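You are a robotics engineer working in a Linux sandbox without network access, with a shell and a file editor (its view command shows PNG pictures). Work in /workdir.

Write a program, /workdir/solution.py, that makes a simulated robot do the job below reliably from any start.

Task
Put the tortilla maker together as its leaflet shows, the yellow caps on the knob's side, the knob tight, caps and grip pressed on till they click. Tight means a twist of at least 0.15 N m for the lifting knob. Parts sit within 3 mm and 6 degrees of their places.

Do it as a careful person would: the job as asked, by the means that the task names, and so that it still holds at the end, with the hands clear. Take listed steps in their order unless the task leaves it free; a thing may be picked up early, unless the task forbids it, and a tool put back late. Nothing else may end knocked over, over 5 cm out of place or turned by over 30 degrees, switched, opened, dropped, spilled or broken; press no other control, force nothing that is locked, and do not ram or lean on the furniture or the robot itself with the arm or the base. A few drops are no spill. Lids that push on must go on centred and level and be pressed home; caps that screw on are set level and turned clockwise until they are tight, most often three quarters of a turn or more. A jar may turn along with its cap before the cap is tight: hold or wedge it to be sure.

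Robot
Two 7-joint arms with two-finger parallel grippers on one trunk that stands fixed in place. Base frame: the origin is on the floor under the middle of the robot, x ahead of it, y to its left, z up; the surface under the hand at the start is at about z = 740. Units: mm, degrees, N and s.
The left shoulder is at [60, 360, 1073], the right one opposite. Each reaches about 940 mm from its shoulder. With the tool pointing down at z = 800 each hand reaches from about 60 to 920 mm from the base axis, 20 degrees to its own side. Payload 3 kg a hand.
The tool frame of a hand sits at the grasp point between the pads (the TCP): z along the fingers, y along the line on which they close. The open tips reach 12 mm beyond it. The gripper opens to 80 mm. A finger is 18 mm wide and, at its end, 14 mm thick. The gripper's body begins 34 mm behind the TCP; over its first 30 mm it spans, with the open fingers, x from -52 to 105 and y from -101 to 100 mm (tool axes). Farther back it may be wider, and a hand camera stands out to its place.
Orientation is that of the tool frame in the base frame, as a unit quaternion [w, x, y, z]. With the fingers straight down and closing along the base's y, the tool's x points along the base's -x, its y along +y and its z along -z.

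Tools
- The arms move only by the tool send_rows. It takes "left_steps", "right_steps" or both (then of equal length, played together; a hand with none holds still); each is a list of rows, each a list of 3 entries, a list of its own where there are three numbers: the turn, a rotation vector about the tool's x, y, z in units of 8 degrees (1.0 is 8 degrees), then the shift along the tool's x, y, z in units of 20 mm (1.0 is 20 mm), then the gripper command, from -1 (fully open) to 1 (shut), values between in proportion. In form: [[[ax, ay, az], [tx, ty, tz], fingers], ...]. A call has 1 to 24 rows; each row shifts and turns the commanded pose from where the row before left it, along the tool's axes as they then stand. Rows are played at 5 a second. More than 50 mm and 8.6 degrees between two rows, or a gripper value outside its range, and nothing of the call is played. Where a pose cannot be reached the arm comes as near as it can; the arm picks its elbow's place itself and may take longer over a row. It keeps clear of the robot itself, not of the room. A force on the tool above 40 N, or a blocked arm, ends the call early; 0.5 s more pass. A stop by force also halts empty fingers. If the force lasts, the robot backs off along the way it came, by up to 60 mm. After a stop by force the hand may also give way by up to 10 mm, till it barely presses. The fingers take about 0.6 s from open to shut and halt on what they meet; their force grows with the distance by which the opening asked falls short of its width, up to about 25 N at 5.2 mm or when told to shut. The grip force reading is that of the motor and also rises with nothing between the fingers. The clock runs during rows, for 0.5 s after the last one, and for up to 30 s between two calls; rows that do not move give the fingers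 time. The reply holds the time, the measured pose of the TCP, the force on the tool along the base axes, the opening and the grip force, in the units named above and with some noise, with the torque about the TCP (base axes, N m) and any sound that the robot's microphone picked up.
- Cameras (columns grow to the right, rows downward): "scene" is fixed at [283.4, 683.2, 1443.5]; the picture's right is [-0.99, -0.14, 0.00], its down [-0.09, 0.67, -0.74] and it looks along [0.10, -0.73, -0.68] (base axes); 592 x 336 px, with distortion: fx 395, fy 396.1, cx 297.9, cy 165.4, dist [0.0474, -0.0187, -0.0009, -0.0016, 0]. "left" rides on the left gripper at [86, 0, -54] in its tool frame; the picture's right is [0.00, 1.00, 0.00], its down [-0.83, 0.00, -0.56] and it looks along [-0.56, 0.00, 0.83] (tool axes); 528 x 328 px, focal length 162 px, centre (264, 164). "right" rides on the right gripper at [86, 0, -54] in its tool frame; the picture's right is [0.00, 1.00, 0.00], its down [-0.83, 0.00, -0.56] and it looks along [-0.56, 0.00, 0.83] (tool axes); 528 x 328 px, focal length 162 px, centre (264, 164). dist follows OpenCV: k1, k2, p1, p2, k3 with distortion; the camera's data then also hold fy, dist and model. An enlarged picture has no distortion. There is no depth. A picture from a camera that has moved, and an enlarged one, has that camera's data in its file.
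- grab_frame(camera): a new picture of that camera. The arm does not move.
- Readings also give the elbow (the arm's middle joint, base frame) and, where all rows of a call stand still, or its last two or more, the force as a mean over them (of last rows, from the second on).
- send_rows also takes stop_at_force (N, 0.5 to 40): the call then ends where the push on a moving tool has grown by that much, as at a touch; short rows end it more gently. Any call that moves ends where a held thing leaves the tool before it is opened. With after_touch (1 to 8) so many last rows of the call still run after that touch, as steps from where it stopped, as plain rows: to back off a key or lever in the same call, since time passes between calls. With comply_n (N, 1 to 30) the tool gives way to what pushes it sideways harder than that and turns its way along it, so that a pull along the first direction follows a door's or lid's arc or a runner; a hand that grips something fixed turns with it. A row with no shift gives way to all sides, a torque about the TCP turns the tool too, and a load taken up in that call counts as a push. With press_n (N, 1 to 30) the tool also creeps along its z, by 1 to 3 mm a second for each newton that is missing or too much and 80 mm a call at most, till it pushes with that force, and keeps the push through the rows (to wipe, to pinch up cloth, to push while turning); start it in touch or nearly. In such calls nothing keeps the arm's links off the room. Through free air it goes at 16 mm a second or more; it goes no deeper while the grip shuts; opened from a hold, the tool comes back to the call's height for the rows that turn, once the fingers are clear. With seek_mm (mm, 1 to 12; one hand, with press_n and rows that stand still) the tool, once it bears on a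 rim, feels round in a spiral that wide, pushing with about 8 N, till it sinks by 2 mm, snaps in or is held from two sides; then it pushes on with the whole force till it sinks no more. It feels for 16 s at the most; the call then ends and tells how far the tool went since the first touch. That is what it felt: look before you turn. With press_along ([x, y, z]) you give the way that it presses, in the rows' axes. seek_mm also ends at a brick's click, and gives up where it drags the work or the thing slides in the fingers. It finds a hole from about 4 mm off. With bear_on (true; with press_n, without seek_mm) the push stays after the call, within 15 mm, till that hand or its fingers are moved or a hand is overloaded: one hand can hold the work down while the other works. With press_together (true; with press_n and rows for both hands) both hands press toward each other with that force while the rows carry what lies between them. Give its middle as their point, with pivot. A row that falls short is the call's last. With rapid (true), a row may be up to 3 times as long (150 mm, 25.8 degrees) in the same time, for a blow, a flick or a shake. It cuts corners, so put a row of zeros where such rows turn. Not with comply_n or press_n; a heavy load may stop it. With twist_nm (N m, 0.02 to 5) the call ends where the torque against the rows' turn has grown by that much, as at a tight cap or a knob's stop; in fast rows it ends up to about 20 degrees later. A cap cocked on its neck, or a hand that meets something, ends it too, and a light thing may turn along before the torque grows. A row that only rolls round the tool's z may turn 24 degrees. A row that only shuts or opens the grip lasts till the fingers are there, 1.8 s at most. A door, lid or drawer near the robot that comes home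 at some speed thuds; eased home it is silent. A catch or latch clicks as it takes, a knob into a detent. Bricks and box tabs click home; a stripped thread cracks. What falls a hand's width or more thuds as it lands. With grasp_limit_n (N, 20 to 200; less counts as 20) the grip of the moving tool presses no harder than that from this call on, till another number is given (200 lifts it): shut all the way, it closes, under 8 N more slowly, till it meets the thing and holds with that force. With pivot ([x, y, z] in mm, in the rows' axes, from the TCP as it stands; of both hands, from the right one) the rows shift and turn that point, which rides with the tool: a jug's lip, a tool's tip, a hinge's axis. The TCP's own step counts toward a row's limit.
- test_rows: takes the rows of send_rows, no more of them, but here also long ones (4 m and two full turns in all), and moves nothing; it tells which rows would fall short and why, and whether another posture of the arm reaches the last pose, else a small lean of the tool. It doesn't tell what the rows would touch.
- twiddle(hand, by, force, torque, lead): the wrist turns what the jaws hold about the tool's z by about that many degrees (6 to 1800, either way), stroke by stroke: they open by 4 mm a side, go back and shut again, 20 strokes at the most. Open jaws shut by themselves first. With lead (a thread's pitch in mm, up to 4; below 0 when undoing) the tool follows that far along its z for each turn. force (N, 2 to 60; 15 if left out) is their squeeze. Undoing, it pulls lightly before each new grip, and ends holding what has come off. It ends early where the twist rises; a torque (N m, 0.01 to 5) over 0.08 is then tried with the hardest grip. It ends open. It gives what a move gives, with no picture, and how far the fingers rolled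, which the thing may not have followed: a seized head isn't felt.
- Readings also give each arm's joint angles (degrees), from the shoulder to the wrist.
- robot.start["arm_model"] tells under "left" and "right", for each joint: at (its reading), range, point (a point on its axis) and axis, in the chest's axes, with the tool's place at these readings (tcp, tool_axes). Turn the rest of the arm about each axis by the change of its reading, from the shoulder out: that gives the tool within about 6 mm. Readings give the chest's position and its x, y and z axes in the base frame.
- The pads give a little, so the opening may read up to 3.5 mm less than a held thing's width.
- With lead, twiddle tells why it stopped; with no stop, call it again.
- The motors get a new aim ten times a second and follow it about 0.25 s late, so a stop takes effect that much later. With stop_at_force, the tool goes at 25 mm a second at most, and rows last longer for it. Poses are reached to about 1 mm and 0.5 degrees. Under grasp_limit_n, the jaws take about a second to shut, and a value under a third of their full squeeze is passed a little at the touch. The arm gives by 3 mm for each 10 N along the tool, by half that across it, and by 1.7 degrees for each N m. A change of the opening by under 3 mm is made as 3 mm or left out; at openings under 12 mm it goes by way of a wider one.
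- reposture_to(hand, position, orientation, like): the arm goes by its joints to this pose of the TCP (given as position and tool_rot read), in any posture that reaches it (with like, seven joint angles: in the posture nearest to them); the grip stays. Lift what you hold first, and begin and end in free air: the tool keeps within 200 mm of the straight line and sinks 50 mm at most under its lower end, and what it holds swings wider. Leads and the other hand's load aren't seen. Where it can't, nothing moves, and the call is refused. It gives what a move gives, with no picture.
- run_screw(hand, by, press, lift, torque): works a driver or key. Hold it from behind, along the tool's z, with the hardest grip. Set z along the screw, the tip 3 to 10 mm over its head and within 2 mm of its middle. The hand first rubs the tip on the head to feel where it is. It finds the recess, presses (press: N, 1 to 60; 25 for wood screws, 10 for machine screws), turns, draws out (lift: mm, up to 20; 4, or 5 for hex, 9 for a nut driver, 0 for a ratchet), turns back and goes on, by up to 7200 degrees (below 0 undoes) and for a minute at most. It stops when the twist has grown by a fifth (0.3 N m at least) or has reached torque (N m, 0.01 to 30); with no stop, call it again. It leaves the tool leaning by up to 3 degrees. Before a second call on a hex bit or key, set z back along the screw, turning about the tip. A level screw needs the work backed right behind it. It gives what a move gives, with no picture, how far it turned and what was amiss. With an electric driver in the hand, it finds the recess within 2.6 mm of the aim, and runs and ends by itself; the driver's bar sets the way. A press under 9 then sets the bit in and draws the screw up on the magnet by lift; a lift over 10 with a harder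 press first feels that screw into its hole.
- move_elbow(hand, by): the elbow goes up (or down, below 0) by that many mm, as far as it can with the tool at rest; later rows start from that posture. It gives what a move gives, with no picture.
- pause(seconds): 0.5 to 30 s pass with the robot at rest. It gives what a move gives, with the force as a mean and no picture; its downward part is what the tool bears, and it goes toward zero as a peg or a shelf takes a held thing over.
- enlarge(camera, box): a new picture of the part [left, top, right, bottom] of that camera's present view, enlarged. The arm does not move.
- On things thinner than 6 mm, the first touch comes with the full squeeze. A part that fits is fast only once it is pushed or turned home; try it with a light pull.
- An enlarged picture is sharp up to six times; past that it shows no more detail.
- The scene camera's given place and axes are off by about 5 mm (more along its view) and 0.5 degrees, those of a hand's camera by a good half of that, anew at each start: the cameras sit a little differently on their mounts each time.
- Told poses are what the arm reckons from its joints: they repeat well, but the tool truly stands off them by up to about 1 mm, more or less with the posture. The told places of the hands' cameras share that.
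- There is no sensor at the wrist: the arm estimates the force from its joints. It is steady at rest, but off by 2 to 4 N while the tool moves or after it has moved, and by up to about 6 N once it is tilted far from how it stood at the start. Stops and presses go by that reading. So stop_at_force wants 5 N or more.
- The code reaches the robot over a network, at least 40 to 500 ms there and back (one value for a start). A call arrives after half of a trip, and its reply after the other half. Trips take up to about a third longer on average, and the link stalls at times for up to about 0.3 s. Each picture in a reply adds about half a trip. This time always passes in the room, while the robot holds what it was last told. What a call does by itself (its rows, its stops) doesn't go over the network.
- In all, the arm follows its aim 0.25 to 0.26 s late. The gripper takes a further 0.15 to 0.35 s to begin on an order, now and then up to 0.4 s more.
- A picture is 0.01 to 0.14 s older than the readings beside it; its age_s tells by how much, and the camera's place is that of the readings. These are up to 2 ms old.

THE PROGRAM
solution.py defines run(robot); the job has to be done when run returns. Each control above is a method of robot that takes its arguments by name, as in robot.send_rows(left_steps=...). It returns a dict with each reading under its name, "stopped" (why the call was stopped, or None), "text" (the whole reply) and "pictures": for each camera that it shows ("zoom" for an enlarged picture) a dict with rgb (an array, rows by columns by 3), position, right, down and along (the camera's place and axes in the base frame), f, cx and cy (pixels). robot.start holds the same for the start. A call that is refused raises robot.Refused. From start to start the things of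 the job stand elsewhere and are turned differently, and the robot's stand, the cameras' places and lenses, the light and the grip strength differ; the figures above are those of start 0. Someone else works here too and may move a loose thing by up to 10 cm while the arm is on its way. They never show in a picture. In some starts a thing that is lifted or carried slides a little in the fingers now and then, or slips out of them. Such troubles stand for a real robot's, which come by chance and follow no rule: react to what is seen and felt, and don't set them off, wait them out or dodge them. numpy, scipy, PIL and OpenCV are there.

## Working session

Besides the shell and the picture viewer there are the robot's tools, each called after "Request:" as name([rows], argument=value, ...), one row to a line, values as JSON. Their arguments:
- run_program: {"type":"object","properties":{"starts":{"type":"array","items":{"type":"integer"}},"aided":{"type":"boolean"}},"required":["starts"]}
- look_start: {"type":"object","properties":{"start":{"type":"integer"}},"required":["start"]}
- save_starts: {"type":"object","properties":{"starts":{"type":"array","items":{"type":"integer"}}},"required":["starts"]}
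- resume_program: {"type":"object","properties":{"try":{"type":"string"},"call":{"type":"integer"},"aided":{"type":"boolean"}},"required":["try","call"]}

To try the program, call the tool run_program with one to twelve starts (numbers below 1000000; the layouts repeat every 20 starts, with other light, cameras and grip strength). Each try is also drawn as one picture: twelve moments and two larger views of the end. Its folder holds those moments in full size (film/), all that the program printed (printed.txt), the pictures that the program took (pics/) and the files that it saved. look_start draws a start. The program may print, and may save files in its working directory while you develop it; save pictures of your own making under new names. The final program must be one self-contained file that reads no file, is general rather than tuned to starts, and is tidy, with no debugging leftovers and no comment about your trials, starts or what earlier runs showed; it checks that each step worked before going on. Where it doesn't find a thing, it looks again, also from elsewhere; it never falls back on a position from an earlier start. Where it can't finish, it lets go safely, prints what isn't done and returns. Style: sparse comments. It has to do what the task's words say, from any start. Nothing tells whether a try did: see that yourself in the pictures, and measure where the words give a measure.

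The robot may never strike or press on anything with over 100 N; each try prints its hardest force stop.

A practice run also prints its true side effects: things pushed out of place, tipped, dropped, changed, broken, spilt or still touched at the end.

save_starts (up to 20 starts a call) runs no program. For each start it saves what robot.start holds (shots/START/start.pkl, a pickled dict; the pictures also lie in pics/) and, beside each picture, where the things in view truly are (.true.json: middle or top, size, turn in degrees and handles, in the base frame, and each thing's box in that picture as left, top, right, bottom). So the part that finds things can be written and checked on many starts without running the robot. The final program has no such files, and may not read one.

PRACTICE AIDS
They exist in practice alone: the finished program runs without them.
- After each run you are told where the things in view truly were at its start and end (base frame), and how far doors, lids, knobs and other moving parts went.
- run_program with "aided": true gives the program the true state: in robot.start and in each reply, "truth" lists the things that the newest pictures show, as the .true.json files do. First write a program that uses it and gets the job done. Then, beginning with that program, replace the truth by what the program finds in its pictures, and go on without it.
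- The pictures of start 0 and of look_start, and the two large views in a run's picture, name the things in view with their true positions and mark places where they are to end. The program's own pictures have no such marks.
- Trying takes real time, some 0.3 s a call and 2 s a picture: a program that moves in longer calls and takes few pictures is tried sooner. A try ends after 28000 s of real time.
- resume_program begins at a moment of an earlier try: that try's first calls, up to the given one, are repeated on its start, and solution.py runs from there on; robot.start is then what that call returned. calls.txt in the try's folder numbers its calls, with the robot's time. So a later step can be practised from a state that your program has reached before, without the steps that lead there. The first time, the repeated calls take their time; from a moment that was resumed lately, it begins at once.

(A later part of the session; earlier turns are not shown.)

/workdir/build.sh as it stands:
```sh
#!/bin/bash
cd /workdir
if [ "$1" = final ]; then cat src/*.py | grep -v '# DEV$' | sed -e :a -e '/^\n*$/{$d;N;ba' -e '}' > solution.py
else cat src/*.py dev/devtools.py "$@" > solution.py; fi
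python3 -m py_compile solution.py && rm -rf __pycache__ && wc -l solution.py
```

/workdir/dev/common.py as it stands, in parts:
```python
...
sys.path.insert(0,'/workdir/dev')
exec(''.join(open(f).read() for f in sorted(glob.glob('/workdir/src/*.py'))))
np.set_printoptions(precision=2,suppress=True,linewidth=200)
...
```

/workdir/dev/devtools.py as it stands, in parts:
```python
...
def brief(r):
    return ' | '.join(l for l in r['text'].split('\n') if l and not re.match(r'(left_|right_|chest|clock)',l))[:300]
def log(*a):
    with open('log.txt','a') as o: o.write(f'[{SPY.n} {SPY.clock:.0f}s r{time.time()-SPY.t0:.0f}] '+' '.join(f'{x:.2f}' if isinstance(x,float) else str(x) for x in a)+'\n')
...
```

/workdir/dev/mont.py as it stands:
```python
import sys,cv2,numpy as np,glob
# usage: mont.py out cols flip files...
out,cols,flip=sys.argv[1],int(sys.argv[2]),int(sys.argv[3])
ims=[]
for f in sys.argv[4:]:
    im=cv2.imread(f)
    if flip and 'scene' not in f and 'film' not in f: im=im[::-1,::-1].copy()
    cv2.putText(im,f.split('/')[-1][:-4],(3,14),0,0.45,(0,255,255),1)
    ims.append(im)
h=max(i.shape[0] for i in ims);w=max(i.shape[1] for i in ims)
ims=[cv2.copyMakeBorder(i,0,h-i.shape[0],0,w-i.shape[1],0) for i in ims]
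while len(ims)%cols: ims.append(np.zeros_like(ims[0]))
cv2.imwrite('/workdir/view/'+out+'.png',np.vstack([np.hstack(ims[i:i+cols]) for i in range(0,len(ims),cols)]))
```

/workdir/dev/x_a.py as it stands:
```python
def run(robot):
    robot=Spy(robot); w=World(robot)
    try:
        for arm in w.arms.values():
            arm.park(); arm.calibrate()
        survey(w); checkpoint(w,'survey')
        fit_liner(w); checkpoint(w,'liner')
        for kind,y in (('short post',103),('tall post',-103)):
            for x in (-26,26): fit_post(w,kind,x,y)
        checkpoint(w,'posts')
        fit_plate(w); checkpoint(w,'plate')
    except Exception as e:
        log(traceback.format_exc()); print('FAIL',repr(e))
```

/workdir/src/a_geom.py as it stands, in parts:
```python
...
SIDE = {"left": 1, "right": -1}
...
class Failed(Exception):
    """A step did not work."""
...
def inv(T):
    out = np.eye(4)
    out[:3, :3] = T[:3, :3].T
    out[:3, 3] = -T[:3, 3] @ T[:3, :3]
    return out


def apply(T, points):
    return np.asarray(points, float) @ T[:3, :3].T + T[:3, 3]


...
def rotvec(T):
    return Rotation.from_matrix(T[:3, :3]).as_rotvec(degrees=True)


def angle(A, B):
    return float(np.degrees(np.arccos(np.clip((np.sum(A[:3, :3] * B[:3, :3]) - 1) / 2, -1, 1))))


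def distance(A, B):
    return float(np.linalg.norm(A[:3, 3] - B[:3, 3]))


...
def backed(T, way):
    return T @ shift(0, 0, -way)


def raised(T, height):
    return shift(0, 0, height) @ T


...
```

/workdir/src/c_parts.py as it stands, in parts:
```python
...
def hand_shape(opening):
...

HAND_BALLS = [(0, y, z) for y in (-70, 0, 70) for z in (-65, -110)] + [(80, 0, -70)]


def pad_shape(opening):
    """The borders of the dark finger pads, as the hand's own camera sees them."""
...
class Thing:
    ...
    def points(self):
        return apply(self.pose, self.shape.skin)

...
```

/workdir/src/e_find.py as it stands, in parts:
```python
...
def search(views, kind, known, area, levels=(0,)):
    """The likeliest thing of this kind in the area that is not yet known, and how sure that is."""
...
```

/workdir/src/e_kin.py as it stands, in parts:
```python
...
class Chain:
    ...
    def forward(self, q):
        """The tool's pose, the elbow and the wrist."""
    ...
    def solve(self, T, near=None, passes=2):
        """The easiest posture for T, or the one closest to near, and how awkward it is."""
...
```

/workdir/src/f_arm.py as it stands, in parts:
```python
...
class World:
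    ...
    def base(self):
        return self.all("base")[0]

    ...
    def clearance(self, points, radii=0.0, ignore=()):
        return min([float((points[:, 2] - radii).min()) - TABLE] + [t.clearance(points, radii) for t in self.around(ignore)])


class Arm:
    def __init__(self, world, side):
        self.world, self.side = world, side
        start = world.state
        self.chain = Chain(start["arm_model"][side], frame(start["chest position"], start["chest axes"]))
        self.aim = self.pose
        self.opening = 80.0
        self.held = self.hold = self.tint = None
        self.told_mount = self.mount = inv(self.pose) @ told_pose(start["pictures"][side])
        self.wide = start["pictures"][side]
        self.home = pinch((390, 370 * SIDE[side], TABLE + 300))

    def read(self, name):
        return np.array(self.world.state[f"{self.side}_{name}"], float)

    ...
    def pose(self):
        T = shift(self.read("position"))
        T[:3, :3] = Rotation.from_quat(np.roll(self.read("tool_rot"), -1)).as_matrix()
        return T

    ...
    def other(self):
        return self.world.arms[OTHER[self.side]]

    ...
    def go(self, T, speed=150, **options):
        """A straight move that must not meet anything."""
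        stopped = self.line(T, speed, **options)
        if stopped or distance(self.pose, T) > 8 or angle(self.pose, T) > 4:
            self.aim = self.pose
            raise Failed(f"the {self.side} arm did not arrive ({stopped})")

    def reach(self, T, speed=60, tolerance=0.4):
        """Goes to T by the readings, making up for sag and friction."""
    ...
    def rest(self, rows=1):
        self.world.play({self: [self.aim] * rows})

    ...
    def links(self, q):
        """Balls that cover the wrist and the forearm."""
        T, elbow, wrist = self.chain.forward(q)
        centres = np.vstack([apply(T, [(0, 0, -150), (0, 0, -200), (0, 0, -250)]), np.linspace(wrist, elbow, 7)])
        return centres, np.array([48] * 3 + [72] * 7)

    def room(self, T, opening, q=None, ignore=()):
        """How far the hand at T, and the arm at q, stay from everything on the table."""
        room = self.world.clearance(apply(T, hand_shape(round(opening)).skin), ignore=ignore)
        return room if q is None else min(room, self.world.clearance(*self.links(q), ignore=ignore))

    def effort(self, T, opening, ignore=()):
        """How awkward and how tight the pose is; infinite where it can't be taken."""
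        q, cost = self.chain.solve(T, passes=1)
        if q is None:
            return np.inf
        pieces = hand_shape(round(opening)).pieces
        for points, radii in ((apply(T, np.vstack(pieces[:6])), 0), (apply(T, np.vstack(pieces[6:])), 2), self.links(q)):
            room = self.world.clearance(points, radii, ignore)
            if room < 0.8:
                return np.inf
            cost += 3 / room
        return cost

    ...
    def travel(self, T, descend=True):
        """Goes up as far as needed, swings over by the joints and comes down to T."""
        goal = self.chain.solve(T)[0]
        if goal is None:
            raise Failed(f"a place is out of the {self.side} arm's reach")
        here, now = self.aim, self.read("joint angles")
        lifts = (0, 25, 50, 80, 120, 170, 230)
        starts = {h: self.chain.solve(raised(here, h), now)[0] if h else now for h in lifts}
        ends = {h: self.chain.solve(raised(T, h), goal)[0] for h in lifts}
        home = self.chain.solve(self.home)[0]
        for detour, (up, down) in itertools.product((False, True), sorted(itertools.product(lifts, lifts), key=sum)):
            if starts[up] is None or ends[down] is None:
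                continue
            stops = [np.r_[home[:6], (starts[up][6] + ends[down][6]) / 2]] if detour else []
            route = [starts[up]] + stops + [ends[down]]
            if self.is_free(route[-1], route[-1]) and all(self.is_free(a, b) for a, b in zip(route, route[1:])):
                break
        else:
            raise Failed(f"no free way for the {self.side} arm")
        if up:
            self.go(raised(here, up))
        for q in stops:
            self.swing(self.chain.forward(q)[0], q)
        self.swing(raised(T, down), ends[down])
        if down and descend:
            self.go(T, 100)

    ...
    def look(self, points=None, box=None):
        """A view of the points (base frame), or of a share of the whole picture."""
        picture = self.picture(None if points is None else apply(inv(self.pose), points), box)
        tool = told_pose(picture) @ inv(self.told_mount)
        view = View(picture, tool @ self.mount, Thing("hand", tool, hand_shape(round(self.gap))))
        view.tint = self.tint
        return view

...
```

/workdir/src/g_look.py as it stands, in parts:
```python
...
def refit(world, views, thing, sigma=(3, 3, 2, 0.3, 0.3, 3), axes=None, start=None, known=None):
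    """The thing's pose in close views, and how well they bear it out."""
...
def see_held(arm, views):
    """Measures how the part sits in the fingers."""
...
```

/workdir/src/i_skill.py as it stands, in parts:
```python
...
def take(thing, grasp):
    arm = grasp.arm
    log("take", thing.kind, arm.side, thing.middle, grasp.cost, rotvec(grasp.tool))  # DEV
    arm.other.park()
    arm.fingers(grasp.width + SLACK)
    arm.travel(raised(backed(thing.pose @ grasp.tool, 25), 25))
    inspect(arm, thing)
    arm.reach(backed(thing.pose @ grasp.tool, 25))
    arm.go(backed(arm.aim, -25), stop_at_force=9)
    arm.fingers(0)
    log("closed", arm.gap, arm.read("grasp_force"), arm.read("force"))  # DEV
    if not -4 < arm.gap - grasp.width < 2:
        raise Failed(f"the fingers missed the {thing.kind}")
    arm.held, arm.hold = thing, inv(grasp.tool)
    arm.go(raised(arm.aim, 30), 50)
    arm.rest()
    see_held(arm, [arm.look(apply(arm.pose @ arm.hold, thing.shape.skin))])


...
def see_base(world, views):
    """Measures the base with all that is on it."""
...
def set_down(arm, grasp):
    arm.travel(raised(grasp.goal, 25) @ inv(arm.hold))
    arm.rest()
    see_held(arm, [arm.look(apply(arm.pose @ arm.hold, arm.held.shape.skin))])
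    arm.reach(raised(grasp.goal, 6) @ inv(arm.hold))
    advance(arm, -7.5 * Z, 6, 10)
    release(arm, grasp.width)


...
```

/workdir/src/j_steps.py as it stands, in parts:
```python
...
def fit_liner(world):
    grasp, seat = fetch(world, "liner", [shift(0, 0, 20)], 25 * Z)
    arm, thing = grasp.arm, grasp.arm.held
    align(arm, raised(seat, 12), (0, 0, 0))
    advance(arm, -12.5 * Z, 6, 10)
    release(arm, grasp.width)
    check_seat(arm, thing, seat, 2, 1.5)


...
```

Request:
run_program(starts=[4], aided=true)

```text
start 4: the program ran to its end; ended at 131 s after 140 calls; force stops 0; side effects: none; picture: runs/010_start4/film.png
truly, at the start (base frame, mm): tortilla maker base middle [537.0, -55.0, 752.0], turned -91.0 degrees; press liner middle [606.0, -281.0, 751.0], turned 0.0 degrees; short press post middle [377.0, -66.0, 773.0], turned 67.0 degrees; short press post middle [341.0, 308.0, 773.0], turned 114.0 degrees; tall press post middle [364.0, -18.0, 785.0], turned 12.0 degrees; tall press post middle [609.0, 403.0, 785.0], turned -69.0 degrees; pressing plate middle [540.0, 142.0, 762.0], turned -94.0 degrees; press lever middle [614.0, 280.0, 751.0], turned -82.0 degrees; hinge pin middle [382.0, -294.0, 755.0], turned -13.0 degrees; hinge pin middle [421.0, -304.0, 755.0], turned -13.0 degrees; lifting knob middle [614.0, -420.0, 754.0], turned 85.0 degrees; pin cap middle [359.0, -382.0, 755.0], turned -14.0 degrees; pin cap middle [398.0, -392.0, 755.0], turned -14.0 degrees; lever grip middle [452.0, -351.0, 759.0], turned -14.0 degrees; post holder middle [380.0, 147.0, 750.0], turned -90.0 degrees; pin rest middle [413.0, -342.0, 747.0], turned -104.0 degrees
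truly, at the end (base frame, mm): tortilla maker base middle [537.0, -55.0, 752.0], turned -91.0 degrees; press liner middle [537.0, -69.0, 771.0], turned -91.0 degrees; short press post middle [377.0, -66.0, 773.0], turned 67.0 degrees; short press post middle [341.0, 308.0, 773.0], turned 114.0 degrees; tall press post middle [364.0, -18.0, 785.0], turned 12.0 degrees; tall press post middle [609.0, 403.0, 785.0], turned -69.0 degrees; pressing plate middle [540.0, 142.0, 762.0], turned -94.0 degrees; press lever middle [614.0, 280.0, 751.0], turned -82.0 degrees; hinge pin middle [382.0, -294.0, 755.0], turned -13.0 degrees; hinge pin middle [421.0, -304.0, 755.0], turned -13.0 degrees; lifting knob middle [614.0, -420.0, 754.0], turned 85.0 degrees; pin cap middle [359.0, -382.0, 755.0], turned -14.0 degrees; pin cap middle [398.0, -392.0, 755.0], turned -14.0 degrees; lever grip middle [452.0, -351.0, 759.0], turned -14.0 degrees; pin rest middle [413.0, -342.0, 747.0], turned -104.0 degrees; tortilla maker leaflet middle [837.0, -36.0, 873.0], turned -90.0 degrees
FAIL Failed('no free way for the right arm')
```

```bash
cd /workdir && cat runs/010_start4/log.txt | cut -c1-260 | tail -70; tail -22 runs/010_start4/raw.txt | cut -c1-200; ls runs/010_start4
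```

```text
[80 83s r80]   > send_rows right joints allow a turn about the tool's z of: [230.0, -160.0]
[81 84s r81]   > send_rows right joints allow a turn about the tool's z of: [230.0, -160.0]
[83 85s r83]   > send_rows right joints allow a turn about the tool's z of: [230.0, -160.0]
[85 89s r88]   > send_rows right joints allow a turn about the tool's z of: [140.0, -270.0]
[88 89s r90] align liner [ -0.04  -0.01 -12.71] [ 0.05 -0.12 -0.07] hold [ 1.04 94.4  19.71] [-127.27  127.06    0.23] base [537.79 -54.89 739.32] [  0.06   0.04 -90.86]
[89 91s r91]   > send_rows right joints allow a turn about the tool's z of: [140.0, -270.0]
[90 92s r92]   > send_rows right joints allow a turn about the tool's z of: [140.0, -270.0]
[91 92s r93]   > send_rows right joints allow a turn about the tool's z of: [140.0, -270.0]
[92 93s r94]   > send_rows right joints allow a turn about the tool's z of: [140.0, -270.0]
[93 94s r94]   > send_rows right joints allow a turn about the tool's z of: [140.0, -270.0]
[94 95s r95]   > send_rows right joints allow a turn about the tool's z of: [140.0, -270.0]
[95 96s r96]   > send_rows right joints allow a turn about the tool's z of: [140.0, -270.0]
[96 96s r97]   > send_rows right joints allow a turn about the tool's z of: [140.0, -270.0]
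[97 97s r98]   > send_rows right joints allow a turn about the tool's z of: [140.0, -270.0]
[100 97s r100] align liner [-0.   -0.01  0.48] [ 0.21 -0.17  0.23] hold [ 1.   94.37 19.88] [-127.2   126.98    0.31] base [538.31 -54.85 739.64] [  0.08  -0.07 -90.9 ]
[101 99s r101]   > send_rows right joints allow a turn about the tool's z of: [140.0, -270.0]
[102 100s r101]   > send_rows right joints allow a turn about the tool's z of: [140.0, -270.0]
[103 100s r102]   > send_rows right joints allow a turn about the tool's z of: [140.0, -270.0]
[104 101s r103]   > send_rows right joints allow a turn about the tool's z of: [140.0, -270.0]
[105 102s r104]   > send_rows right joints allow a turn about the tool's z of: [140.0, -270.0]
[106 103s r104]   > send_rows right joints allow a turn about the tool's z of: [140.0, -270.0]
[107 104s r105]   > send_rows right joints allow a turn about the tool's z of: [140.0, -270.0]
[108 104s r106]   > send_rows right joints allow a turn about the tool's z of: [140.0, -270.0]
[109 105s r106]   > send_rows right joints allow a turn about the tool's z of: [140.0, -270.0]
[112 105s r108] align liner [ 0.81 -0.05 -0.39] [-0.12 -0.04 -0.28] hold [ 0.93 94.36 20.08] [-127.23  126.92    0.34] base [538.02 -54.62 739.42] [  0.06  -0.08 -90.87]
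[113 106s r109]   > send_rows right joints allow a turn about the tool's z of: [140.0, -270.0]
[114 107s r110]   > send_rows right joints allow a turn about the tool's z of: [140.0, -270.0]
[115 108s r111]   > send_rows right joints allow a turn about the tool's z of: [140.0, -270.0]
[116 109s r111]   > send_rows right joints allow a turn about the tool's z of: [140.0, -270.0]
[117 110s r112]   > send_rows right joints allow a turn about the tool's z of: [140.0, -280.0]
[118 110s r113]   > send_rows right joints allow a turn about the tool's z of: [140.0, -280.0]
[119 111s r113]   > send_rows right joints allow a turn about the tool's z of: [140.0, -270.0]
[120 112s r114]   > send_rows right joints allow a turn about the tool's z of: [140.0, -270.0]
[121 113s r115]   > send_rows right joints allow a turn about the tool's z of: [140.0, -270.0]
[124 113s r117] align liner [ 0.91  0.54 -0.01] [ 0.05  0.22 -0.33] hold [ 0.97 94.23 20.1 ] [-127.22  126.92    0.48] base [538.22 -54.89 739.44] [  0.07  -0.12 -90.92]
[125 114s r117]   > send_rows right joints allow a turn about the tool's z of: [140.0, -270.0]
[126 115s r118]   > send_rows right joints allow a turn about the tool's z of: [140.0, -270.0]
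[127 116s r119]   > send_rows right joints allow a turn about the tool's z of: [140.0, -270.0]
[128 117s r119]   > send_rows right joints allow a turn about the tool's z of: [140.0, -270.0]
[129 118s r120]   > send_rows right joints allow a turn about the tool's z of: [140.0, -280.0]
[130 118s r121]   > send_rows right joints allow a turn about the tool's z of: [140.0, -280.0]
[131 119s r121]   > send_rows right joints allow a turn about the tool's z of: [140.0, -270.0]
[132 120s r122]   > send_rows right joints allow a turn about the tool's z of: [140.0, -270.0]
[133 122s r124]   > send_rows right joints allow a turn about the tool's z of: [140.0, -280.0]
[133 122s r124] advance [ -0.   -0.  -12.5] moved [  0.3   0.  -12. ] left 0.50 [-0.2 -0.1  0. ] None
[134 123s r125]   > send_rows right joints allow a turn about the tool's z of: [140.0, -280.0]
[135 124s r126]   > send_rows right joints allow a turn about the tool's z of: [140.0, -270.0]
[136 126s r126]   > send_rows right joints allow a turn about the tool's z of: [130.0, -270.0]
[137 126s r127]   > send_rows right joints allow a turn about the tool's z of: [130.0, -270.0]
[139 126s r128] check liner 0.98 [-0.4   0.16 -0.35] [-0.01 -0.04  0.27]
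[139 126s r128] CHECKPOINT liner
[139 126s r131] take short post right [339.65 307.38 772.38] 1.35 [  0. 180.   0.]
[140 131s r133]   > send_rows right joints allow a turn about the tool's z of: [130.0, -270.0]
[140 131s r133] Traceback (most recent call last):
  File "solution.py", line 1534, in run
    for x in (-26,26): fit_post(w,kind,x,y)
                       ~~~~~~~~^^^^^^^^^^^^
  File "solution.py", line 1444, in fit_post
    grasp, seat = fetch(world, kind, [shift(x, y, 8) @ twin for twin in twins(kind)], 36 * Z)
                  ~~~~~^^^^^^^^^^^^^^^^^^^^^^^^^^^^^^^^^^^^^^^^^^^^^^^^^^^^^^^^^^^^^^^^^^^^^^
  File "solution.py", line 1420, in fetch
    take(thing, grasp)
    ~~~~^^^^^^^^^^^^^^
  File "solution.py", line 1314, in take
    arm.travel(raised(backed(thing.pose @ grasp.tool, 25), 25))
    ~~~~~~~~~~^^^^^^^^^^^^^^^^^^^^^^^^^^^^^^^^^^^^^^^^^^^^^^^^^
  File "solution.py", line 1014, in travel
    raise Failed(f"no free way for the {self.side} arm")
<run_path>.Failed: no free way for the right arm

clock: 131.0
left_position: [390.0, 370.1, 1040.0]
left_tool_rot: [0.0, 0.0, 1.0, 0.0]
left_force: [0.8, -2.1, -1.0]
left_mean force: [0.76, -1.96, -1.03]
left_wrist_torque: [0.24, 0.09, -0.02]
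left_finger_gap: 25.6
left_grasp_force: 0.0
left_joint angles: [-0.7, -38.1, -1.0, 158.9, -0.7, 59.3, -1.2]
left_elbow: [-70.1, 360.1, 1372.9]
right_position: [537.7, -149.6, 828.0]
right_tool_rot: [0.002, 0.007, 1.0, 0.004]
right_force: [0.4, -0.1, 0.1]
right_mean force: [0.38, -0.01, 0.34]
right_wrist_torque: [0.14, 0.07, 0.04]
right_finger_gap: 37.6
right_grasp_force: 0.2
right_joint angles: [23.6, 20.3, 0.2, 133.1, 0.7, 26.2, 23.8]
right_elbow: [231.0, -285.0, 1341.0]
right joints allow a turn about the tool's z of: [130.0, -270.0]
chest position: [-0.1, -0.0, 1073.0]
chest axes: [[1.0, 0.0, 0.0], [0.0, 1.0, 0.0], [0.0, 0.0, 1.0]]
calls.txt
cp_liner.pkl
cp_survey.pkl
film
film.png
fit_0069_001_liner.jpg
fit_0069_002_liner.jpg
fit_0069_003_liner.jpg
fit_0069_004_liner.jpg
fit_0082_005_liner.jpg
fit_0088_006_liner.jpg
fit_0088_007_base.jpg
fit_0100_008_liner.jpg
fit_0100_009_base.jpg
fit_0112_010_liner.jpg
fit_0112_011_base.jpg
fit_0124_012_liner.jpg
fit_0124_013_base.jpg
fit_0139_014_base.jpg
fit_0139_015_liner.jpg
log.txt
pics
printed.txt
raw.txt
solution.py
views_64.pkl
```

```bash
cd /workdir && grep -v "joints allow" runs/010_start4/log.txt | cut -c1-200 | head -22; python3 dev/mont.py a 1 0 runs/010_start4/fit_0100_00*.jpg; python3 - <<'EOF'
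import cv2,numpy as np,glob
a=cv2.imread('/workdir/view/a.png'); b=np.hstack([cv2.imread(glob.glob(f'/workdir/runs/010_start4/fit_*_{k}_*.jpg')[0]) for k in ('001','005','015')])
cv2.imwrite('/workdir/view/a.png',np.vstack([b,a]))
EOF
grep -A12 -E "^#(8[5-9]|9[0-7]|10[1-9]) send" runs/010_start4/raw.txt | grep -E "^#|right_position" | paste - - | cut -c1-100
```

```text
[64 41s r35] found ['leaflet'] leaflet [821.76 -35.36 870.73] 0.72
[64 41s r36] found ['liner'] liner [ 606.57 -281.44  750.41] 0.95
[64 41s r40] found ['base'] base [538.15 -54.74 751.29] 0.78
[64 41s r44] found ['plate'] plate [538.87 141.54 761.6 ] 0.86
[64 41s r44] found ['lever'] lever [612.07 279.86 750.23] 0.94
[64 41s r45] found ['holder'] holder [378.55 147.19 749.99] 0.75
[64 41s r45] found ['rest'] rest [ 414.31 -341.97  746.18] 0.74
[64 41s r49] found ['tall post', 'short post'] tall post [607.63 402.57 783.73] 0.92
[64 41s r53] found ['tall post', 'short post'] tall post [364.21 -17.56 784.3 ] 0.78
[64 41s r55] found ['short post'] short post [376.66 -66.72 772.6 ] 0.76
[64 41s r57] found ['short post'] short post [339.65 307.38 772.38] 0.66
[64 41s r59] found ['knob'] knob [ 614.09 -420.1   751.32] 0.85
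[64 41s r59] CHECKPOINT survey
[64 41s r59] take liner right [ 606.57 -281.44  750.41] 3.66 [-127.28  127.28    0.  ]
[79 82s r79] closed 6.60 32.9 [-0.2  0.4  0.6]
[88 89s r90] align liner [ -0.04  -0.01 -12.71] [ 0.05 -0.12 -0.07] hold [ 1.04 94.4  19.71] [-127.27  127.06    0.23] base [537.79 -54.89 739.32] [  0.06   0.04 -90.86]
[100 97s r100] align liner [-0.   -0.01  0.48] [ 0.21 -0.17  0.23] hold [ 1.   94.37 19.88] [-127.2   126.98    0.31] base [538.31 -54.85 739.64] [  0.08  -0.07 -90.9 ]
[112 105s r108] align liner [ 0.81 -0.05 -0.39] [-0.12 -0.04 -0.28] hold [ 0.93 94.36 20.08] [-127.23  126.92    0.34] base [538.02 -54.62 739.42] [  0.06  -0.08 -90.87]
[124 113s r117] align liner [ 0.91  0.54 -0.01] [ 0.05  0.22 -0.33] hold [ 0.97 94.23 20.1 ] [-127.22  126.92    0.48] base [538.22 -54.89 739.44] [  0.07  -0.12 -90.92]
[133 122s r124] advance [ -0.   -0.  -12.5] moved [  0.3   0.  -12. ] left 0.50 [-0.2 -0.1  0. ] None
[139 126s r128] check liner 0.98 [-0.4   0.16 -0.35] [-0.01 -0.04  0.27]
[139 126s r128] CHECKPOINT liner
#85 send_rows {}	right_position: [538.3, -149.3, 803.4]
#89 send_rows {}	right_position: [537.0, -149.8, 790.2]
#90 send_rows {}	right_position: [536.9, -149.8, 790.3]
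#91 send_rows {}	right_position: [537.8, -148.8, 790.9]
#92 send_rows {}	right_position: [537.7, -148.8, 790.9]
#93 send_rows {}	right_position: [537.7, -149.8, 790.7]
#94 send_rows {}	right_position: [537.5, -150.1, 790.2]
#95 send_rows {}	right_position: [537.8, -149.4, 791.0]
#96 send_rows {}	right_position: [537.6, -149.5, 790.7]
#97 send_rows {}	right_position: [537.6, -149.5, 790.8]
#101 send_rows {}	right_position: [537.6, -149.5, 790.8]
#102 send_rows {}	right_position: [537.6, -149.5, 790.8]
#103 send_rows {}	right_position: [538.7, -148.9, 791.7]
#104 send_rows {}	right_position: [538.8, -148.9, 791.7]
#105 send_rows {}	right_position: [537.6, -149.6, 790.2]
#106 send_rows {}	right_position: [537.7, -149.5, 790.3]
#107 send_rows {}	right_position: [537.6, -149.4, 791.1]
#108 send_rows {}	right_position: [537.7, -149.4, 791.2]
#109 send_rows {}	right_position: [537.7, -149.4, 791.1]Traceback (most recent call last):
  File "<stdin>", line 3, in <module>
    return _nx.concatenate(arrs, 0, dtype=dtype, casting=casting)
           ~~~~~~~~~~~~~~~^^^^^^^^^^^^^^^^^^^^^^^^^^^^^^^^^^^^^^^
ValueError: all the input array dimensions except for the concatenation axis must match exactly, but along dimension 1, the array at index 0 has size 2112 and the array at index 1 has size 1584
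```

View /workdir/view/a.png

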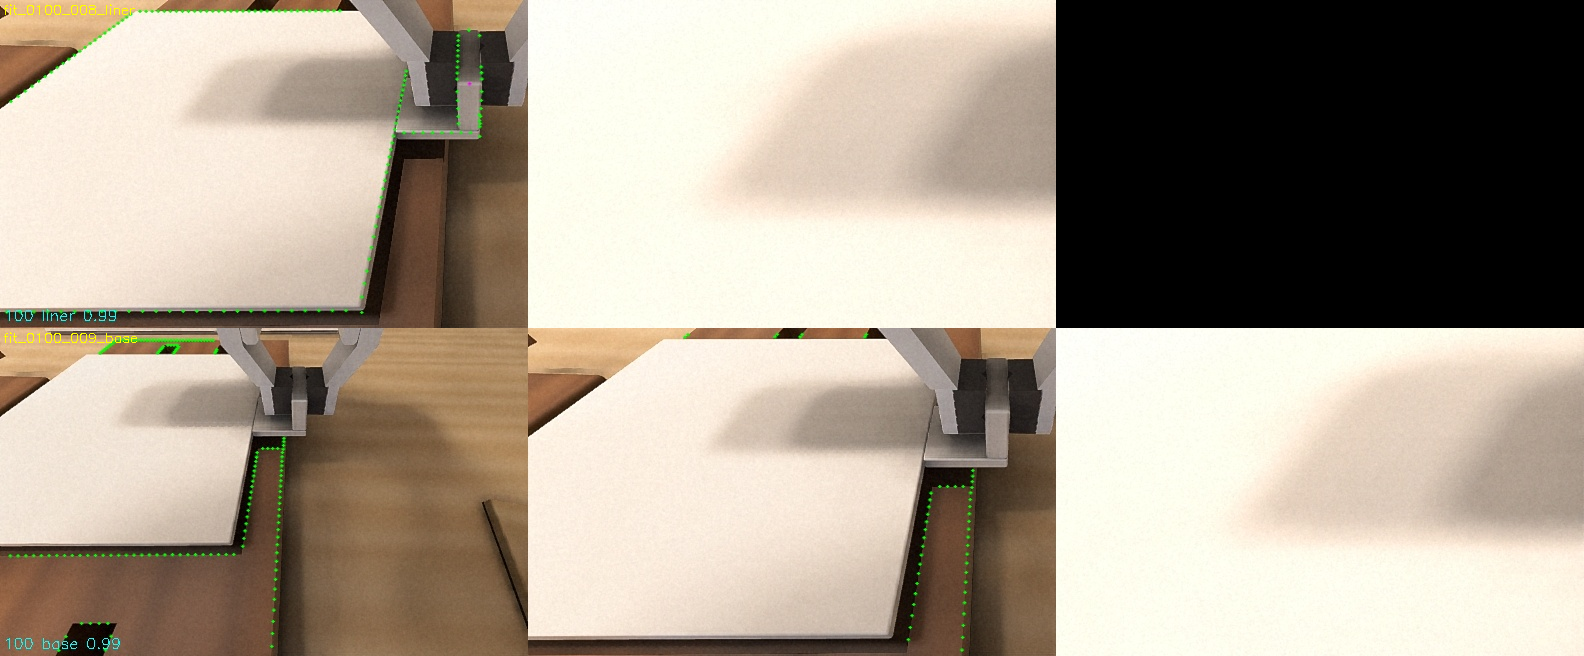

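```bash
cd /workdir && cat > dev/ed.py <<'EOF'
import glob,re
def sub(old,new,count=1):
    hits=[p for p in glob.glob('/workdir/src/*.py')+['/workdir/dev/devtools.py'] if old in open(p).read()]
    assert len(hits)==1,(hits,old)
    s=open(hits[0]).read(); assert count==0 or s.count(old)==count,(s.count(old),old)
    open(hits[0],'w').write(s.replace(old,new))
def redef(name,new):
    """replace def name (top-level or method, by indentation of new)"""
    ind=re.match(r' *',new.lstrip('\n')).group() if new.strip() else ('    ' if name.startswith('.') else '')
    name=name.lstrip('.')
    pat=re.compile(r'^'+ind+r'def '+name+r'\(.*\n(?:(?:'+ind+r' .*)?\n)*',re.M)
    hits=[p for p in glob.glob('/workdir/src/*.py') if pat.search(open(p).read())]
    assert len(hits)==1,(hits,name)
    s=open(hits[0]).read(); assert len(pat.findall(s))==1,name
    open(hits[0],'w').write(pat.sub(lambda m:(new.strip('\n')+m.group()[len(m.group().rstrip('\n')):]) if new.strip() else '',s))
EOF
cd dev && python3 - <<'EOF'
from ed import *
redef('.reach','')
sub("arm.reach(backed(thing.pose @ grasp.tool, 25))","arm.go(backed(thing.pose @ grasp.tool, 25), 60)")
sub("arm.reach(raised(grasp.goal, 6) @ inv(arm.hold))","arm.go(raised(grasp.goal, 6) @ inv(arm.hold), 40)")
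sub('''        q, cost = self.chain.solve(T, passes=1)
        if q is None:
            return np.inf
''','''        q, cost = self.chain.solve(T, passes=1)
        if q is None or self.apart(q, self.other.home_joints if beside is None else beside) < 10:
            return np.inf
        cost += max(0, -SIDE[self.side] * T[1, 3]) / 100
''')
sub("def effort(self, T, opening, ignore=()):","def effort(self, T, opening, ignore=(), beside=None):")
sub('''TABLE + 300))
''','''TABLE + 300))
        self.home_joints = self.chain.solve(self.home)[0]
''')
sub('''        home = self.chain.solve(self.home)[0]
''','')
sub("np.r_[home[:6]","np.r_[self.home_joints[:6]")
redef('is_free','''
    def apart(self, q, other_q):
        """The room between the two arms."""
        tools, balls = [], []
        for arm, joints in ((self, q), (self.other, other_q)):
            tools.append(Thing("hand", arm.chain.forward(joints)[0], hand_shape(30)))
            balls.append(arm.links(joints))
        (a, ra), (b, rb) = balls
        return min((np.linalg.norm(a[:, None] - b, axis=2) - ra[:, None] - rb).min(), tools[0].clearance(b, rb),
                   tools[1].clearance(a, ra), tools[0].clearance(tools[1].points[::3]))

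    def is_free(self, q0, q1):
        """Whether the sweep from one posture to the other clears the things and the other arm."""
        for q in np.linspace(q0, q1, int(np.abs(q1 - q0).max() / 3) + 2):
            T = self.chain.forward(q)[0]
            if self.room(T, self.gap, q) < 14 or self.apart(q, self.other.read("joint angles")) < 14:
                return False
            if self.held and self.world.clearance(apply(T @ self.hold, self.held.shape.skin)) < 14:
                return False
        return True
''')
sub('''HAND_BALLS = [(0, y, z) for y in (-70, 0, 70) for z in (-65, -110)] + [(80, 0, -70)]


''','')
redef('align','''
def align(arm, seat, focus=None, anchor=None):
    """Brings the held part to a pose on the anchor (or the base), seeing both in the same pictures."""
    world, thing = arm.world, arm.held
    for _ in range(4):
        arm.rest()
        thing.pose = arm.pose @ arm.hold
        close = [] if focus is None else [apply(thing.pose, focus) + 26 * np.vstack([np.eye(3), -np.eye(3)])]
        views = [arm.look(points) for points in [world.base.points, thing.points] + close]
        see_held(arm, views[1:])
        see_base(world, views)
        if anchor:
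            anchor.pose = refit(world, views, anchor, (1, 1, 0.5, 0.5, 0.5, 1))[0]
        T = (anchor or world.base).pose @ seat @ inv(arm.hold)
        settled = distance(T, arm.aim) < 1.2 and angle(T, arm.aim) < 1
        log("align", thing.kind, "daim", T[:3, 3] - arm.aim[:3, 3], rotvec(T @ inv(arm.aim)), "lag", arm.pose[:3, 3] - arm.aim[:3, 3], "hold", arm.hold[:3, 3], "base", world.base.pose[:3, 3], rotvec(world.base.pose))  # DEV
        arm.go(T, 30, stop_at_force=10)
        if settled:
            return
    raise Failed(f"the {thing.kind} does not hold still")
''')
sub("align(arm, raised(seat, 12), (0, 0, 0))","align(arm, raised(seat, 12))")
sub("r'(left_|right_|chest|clock)'","r'(left_|right_|chest|clock|.* joints allow)'")
EOF
cd .. && ./build.sh dev/x_a.py
```

```text
1529 solution.py
```

Request:
run_program(starts=[4,13], aided=true)

```text
start 4: the program ran to its end; ended at 105 s after 102 calls; force stops 0; side effects: none; picture: runs/011_start4/film.png
truly, at the start (base frame, mm): tortilla maker base middle [537.0, -55.0, 752.0], turned -91.0 degrees; press liner middle [606.0, -281.0, 751.0], turned 0.0 degrees; short press post middle [377.0, -66.0, 773.0], turned 67.0 degrees; short press post middle [341.0, 308.0, 773.0], turned 114.0 degrees; tall press post middle [364.0, -18.0, 785.0], turned 12.0 degrees; tall press post middle [609.0, 403.0, 785.0], turned -69.0 degrees; pressing plate middle [540.0, 142.0, 762.0], turned -94.0 degrees; press lever middle [614.0, 280.0, 751.0], turned -82.0 degrees; hinge pin middle [382.0, -294.0, 755.0], turned -13.0 degrees; hinge pin middle [421.0, -304.0, 755.0], turned -13.0 degrees; lifting knob middle [614.0, -420.0, 754.0], turned 85.0 degrees; pin cap middle [359.0,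 -382.0, 755.0], turned -14.0 degrees; pin cap middle [398.0, -392.0, 755.0], turned -14.0 degrees; lever grip middle [452.0, -351.0, 759.0], turned -14.0 degrees; post holder middle [380.0, 147.0, 750.0], turned -90.0 degrees; pin rest middle [413.0, -342.0, 747.0], turned -104.0 degrees
truly, at the end (base frame, mm): tortilla maker base middle [537.0, -55.0, 752.0], turned -91.0 degrees; press liner middle [538.0, -69.0, 771.0], turned -91.0 degrees; short press post middle [377.0, -67.0, 773.0], turned 67.0 degrees; short press post middle [341.0, 308.0, 773.0], turned 114.0 degrees; tall press post middle [364.0, -18.0, 785.0], turned 12.0 degrees; tall press post middle [609.0, 403.0, 785.0], turned -69.0 degrees; pressing plate middle [540.0, 142.0, 762.0], turned -94.0 degrees; press lever middle [614.0, 280.0, 751.0], turned -82.0 degrees; hinge pin middle [382.0, -294.0, 755.0], turned -13.0 degrees; hinge pin middle [421.0, -304.0, 755.0], turned -13.0 degrees; lifting knob middle [614.0, -420.0, 754.0], turned 85.0 degrees; lever grip middle [452.0, -351.0, 759.0], turned -14.0 degrees; post holder middle [380.0, 147.0, 750.0], turned -90.0 degrees; pin rest middle [413.0, -342.0, 747.0], turned -104.0 degrees; red tape gun middle [505.0, 517.0, 769.0], turned 5.0 degrees; brown carton right bottom flap middle [380.0, 700.0, 744.0], turned to -0.0 degrees (shut 90.0, open 0.0)
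truly, parts that move: brown carton right bottom flap turns from 90 (shut) to 0 (open) degrees: -0 at the start, -0 to -0 on the way, -0 at the end
FAIL Lost('the short post slipped out of the fingers')

start 13: the program ran to its end; ended at 250 s after 225 calls; force stops 0; side effects: none; picture: runs/011_start13/film.png
truly, at the start (base frame, mm): tortilla maker base middle [570.0, -109.0, 752.0], turned -86.0 degrees; press liner middle [672.0, -357.0, 751.0], turned -173.0 degrees; short press post middle [396.0, -201.0, 773.0], turned 90.0 degrees; short press post middle [363.0, 20.0, 773.0], turned 53.0 degrees; tall press post middle [370.0, 88.0, 785.0], turned 15.0 degrees; tall press post middle [454.0, 257.0, 785.0], turned 114.0 degrees; pressing plate middle [643.0, 108.0, 762.0], turned -90.0 degrees; press lever middle [635.0, 269.0, 751.0], turned -102.0 degrees; hinge pin middle [420.0, -311.0, 755.0], turned 4.0 degrees; hinge pin middle [460.0, -308.0, 755.0], turned 4.0 degrees; lifting knob middle [472.0, -515.0, 754.0], turned 169.0 degrees; pin cap middle [425.0, -401.0, 755.0], turned 4.0 degrees; pin cap middle [465.0, -399.0, 755.0], turned 4.0 degrees; lever grip middle [503.0, -344.0, 759.0], turned 4.0 degrees; post holder middle [430.0, 97.0, 750.0], turned -90.0 degrees; pin rest middle [464.0, -347.0, 747.0], turned -86.0 degrees
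truly, at the end (base frame, mm): tortilla maker base middle [566.0, -108.0, 752.0], turned -87.0 degrees; press liner middle [566.0, -122.0, 771.0], turned -87.0 degrees; short press post middle [668.0, -77.0, 781.0], turned 93.0 degrees; short press post middle [671.0, -129.0, 781.0], turned -87.0 degrees; tall press post middle [462.0, -87.0, 793.0], turned -87.0 degrees; tall press post middle [464.0, -139.0, 793.0], turned 93.0 degrees; pressing plate middle [643.0, 108.0, 762.0], turned -90.0 degrees; press lever middle [635.0, 269.0, 751.0], turned -102.0 degrees; hinge pin middle [420.0, -311.0, 755.0], turned 4.0 degrees; hinge pin middle [460.0, -308.0, 755.0], turned 4.0 degrees; lifting knob middle [472.0, -515.0, 754.0], turned 169.0 degrees; pin cap middle [425.0, -401.0, 755.0], turned 4.0 degrees; pin cap middle [465.0, -399.0, 755.0], turned 4.0 degrees; lever grip middle [503.0, -344.0, 759.0], turned 4.0 degrees; pin rest middle [464.0, -347.0, 747.0], turned -86.0 degrees; post holder middle [430.0, 97.0, 750.0], turned -90.0 degrees
FAIL Failed('the tall post is not in its place')
```

```bash
cd /workdir && grep -v -E "found|^  " runs/011_start4/log.txt | cut -c1-220 | tail -8;  grep -v -E "found|^  " runs/011_start13/log.txt | cut -c1-260 | tail -48; python3 dev/mont.py a 3 0 $(ls runs/011_start4/fit*short* | tail -2) 
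```

```text
[92 89s r102] CHECKPOINT liner
[92 89s r105] take short post right [376.39 -65.55 772.64] 2.56 [  0. 165.   0.]
[98 99s r111]    weak fit fit_0098_013_short 0.46
[101 103s r114] closed 30.00 33.4 [-1.2  0.9  3.1]
[102 105s r116]   > send_rows stopped in row 3 (right hand): the held thing left the tool; the commanded pose is now the measured one
[102 105s r116] Traceback (most recent call last):
<run_path>.Lost: the short post slipped out of the fingers

[64 43s r60] CHECKPOINT survey
[64 43s r61] take liner right [ 671.88 -357.41  749.71] 2.69 [127.28 127.28  -0.  ]
[72 71s r76] closed 6.60 39.3 [ 1.5 -0.6  2.3]
[80 78s r86] align liner daim [ -0.51  -0.14 -12.39] [ 0.15 -0.04 -0.04] lag [-0.22 -0.38 -0.13] hold [  0.81 -94.46  19.76] base [ 569.97 -108.71  739.07] [  0.03  -0.17 -86.18]
[84 81s r89] align liner daim [0.01 0.18 0.06] [ 0.1   0.12 -0.09] lag [ 0.19 -0.34  0.06] hold [  0.8  -94.4   19.82] base [ 570.05 -108.52  739.24] [  0.01  -0.06 -86.24]
[86 84s r92] advance [ -0.   -0.  -12.5] moved [ -0.2  -0.2 -11.5] left 1.00 [-0.1  0.4  1.1] None
[92 89s r97] check liner 0.98 [-0.36 -0.88 -0.34] [ 0.04 -0.01  0.16]
[92 89s r97] CHECKPOINT liner
[92 89s r101] take short post right [ 396.37 -200.92  772.03] 1.50 [  0. 180.   0.]
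[97 99s r107]    weak fit fit_0097_013_short 0.39
[100 104s r110] closed 30.00 39.0 [ 1.3 -0.2  1.5]
[109 111s r120] align short post daim [  0.19   0.15 -15.93] [-0.48 -0.05  0.02] lag [ 0.01 -0.29  0.38] hold [ 0.47 -0.27 56.9 ] base [ 570.27 -108.45  739.47] [ -0.05  -0.12 -86.28]
[114 114s r125] align short post daim [ 0.08 -0.19 -0.04] [ 0.09 -0.06  0.08] lag [ 0.62 -0.04  0.01] hold [ 0.42 -0.24 56.91] base [ 570.41 -108.54  739.37] [  0.01  -0.07 -86.24]
[116 118s r129] advance [ -0.  -0. -22.] moved [ -0.3   0.1 -20.2] left 1.80 [ 0.1 -0.3  4.2] None
[122 124s r135] check short post 0.96 [-0.66  0.11 -0.96] [ 0.21  0.58 -0.03]
[122 124s r136] take short post right [363.78  20.33 771.77] 1.79 [  0. 180.   0.]
[126 130s r141]    weak fit fit_0126_022_short 0.42
[129 135s r144] closed 30.00 39.6 [ 0.4 -0.7  3.2]
[139 144s r160] align short post daim [ -0.13  -0.51 -16.05] [ 0.71 -0.01  0.26] lag [ 0.19 -0.15 -0.48] hold [ 1.25 -0.09 56.73] base [ 570.27 -108.57  739.24] [ -0.02  -0.05 -86.27]
[144 147s r165] align short post daim [-0.13  0.77  0.02] [-2.09 -0.34  0.13] lag [ 0.11 -0.04 -0.43] hold [-0.15 -0.   56.61] base [ 570.28 -108.47  739.4 ] [ -0.03  -0.05 -86.28]
[149 150s r169] align short post daim [ 0.27 -0.24 -0.08] [ 0.92  0.33 -0.68] lag [-0.06 -0.41 -0.15] hold [ 0.38 -0.04 56.67] base [ 570.29 -108.35  739.26] [ -0.05  -0.06 -86.27]
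[154 152s r174] align short post daim [ 0.08 -0.4   0.07] [ 0.88  0.02 -0.05] lag [-0.23 -0.36 -0.17] hold [ 0.99 -0.03 56.67] base [ 570.38 -108.49  739.31] [ -0.05  -0.07 -86.28]
[156 157s r181]   > send_rows stopped in row 11 (right hand): the force on the tool changed by as much as was asked; the commanded pose now lies on the row's line, as far along as the tool got
[156 157s r181] advance [ -0.  -0. -22.] moved [  0.3  -0.1 -19.8] left 2.20 [ 0.3 -0.8  3.1] stopped in row 11 (right hand): the force on the tool changed by as much as was asked; the commanded pose now lies on the row's line, as far along as the tool got
[162 162s r185] check short post 0.99 [-0.84  0.01 -0.83] [ 0.17  0.15 -0.11]
[162 162s r190] take tall post right [370.1   88.87 783.61] 2.48 [-127.28  127.28    0.  ]
[167 172s r196]    weak fit fit_0167_035_tall  0.55
[170 176s r199] closed 20.00 39.0 [-0.6 -0.6  2.2]
[179 183s r213] align tall post daim [  0.52  -0.14 -16.78] [-0.02  1.01  0.04] lag [-0.15 -0.03 -0.25] hold [-0.2  -0.21 80.46] base [ 570.22 -108.6   738.92] [  0.01  -0.   -86.23]
[184 186s r220] align tall post daim [-0.02  0.12  0.28] [-0.11 -0.72 -0.08] lag [-0.07  0.11  0.32] hold [ 0.63 -0.11 80.81] base [ 570.34 -108.69  738.8 ] [ -0.04  -0.   -86.27]
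[186 191s r228] advance [ -0.  -0. -22.] moved [  0.3  -0.1 -19.7] left 2.30 [-1.5  0.1  6.8] None
[192 196s r234] check tall post 0.96 [-0.07 -0.02  0.05] [0.47 0.01 0.24]
[192 196s r237] take tall post left [455.01 257.78 783.99] 3.48 [-180.    0.    0.]
[198 206s r243]    weak fit fit_0198_044_tall  0.46
[201 210s r246] closed 30.00 39.8 [ 0.7 -0.3  1.3]
[211 219s r261] align tall post daim [  0.66   0.17 -15.96] [-0.15 -0.01 -0.03] lag [0.25 0.33 0.07] hold [-0.3  -0.04 80.8 ] base [ 570.62 -108.77  739.15] [  0.16   0.2  -86.39]
[216 222s r267] align tall post daim [0.03 0.26 0.01] [-0.07  0.11  0.31] lag [-0.31 -0.04  0.53] hold [-0.58 -0.01 80.85] base [ 570.37 -108.57  738.84] [ -0.05   0.14 -86.17]
[218 225s r271]   > send_rows stopped in row 5 (left hand): the force on the tool changed by as much as was asked; the commanded pose now lies on the row's line, as far along as the tool got
[218 225s r271] advance [ -0.  -0. -22.] moved [ 0.1 -0.2 -5.2] left 16.80 [1.7 0.  0.3] stopped in row 5 (left hand): the force on the tool changed by as much as was asked; the commanded pose now lies on the row's line, as far along as the tool got
[219 244s r314]   > send_rows the left tool went since the first touch: [-4.7, 2.3, -0.3]
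[219 244s r314] press {'seek_mm': 3} moved [ -4.8   2.2 -15.8] [4.4 1.2 7. ] the left tool went since the first touch: [-4.7, 2.3, -0.3]
[225 249s r319] check tall post 0.99 [ 1.72 -0.08 -1.27] [-0.14  0.88  0.64]
[225 249s r319] Traceback (most recent call last):
<run_path>.Failed: the tall post is not in its place
```

View /workdir/view/a.png

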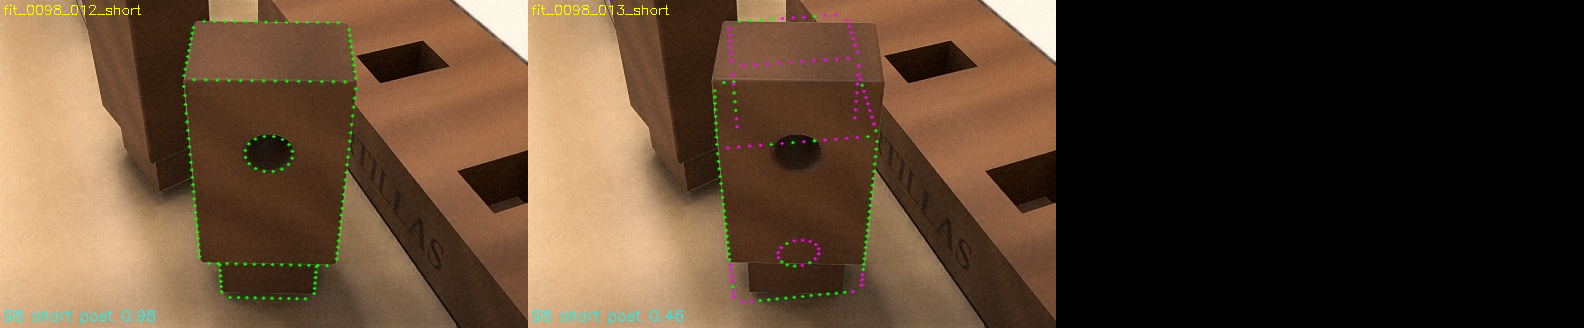

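```bash
cd /workdir && python3 dev/mont.py a 1 0 runs/011_start13/fit_0144*  runs/011_start13/fit_0216* runs/011_start13/fit_0225*tall*
```

```text
(no output)
```

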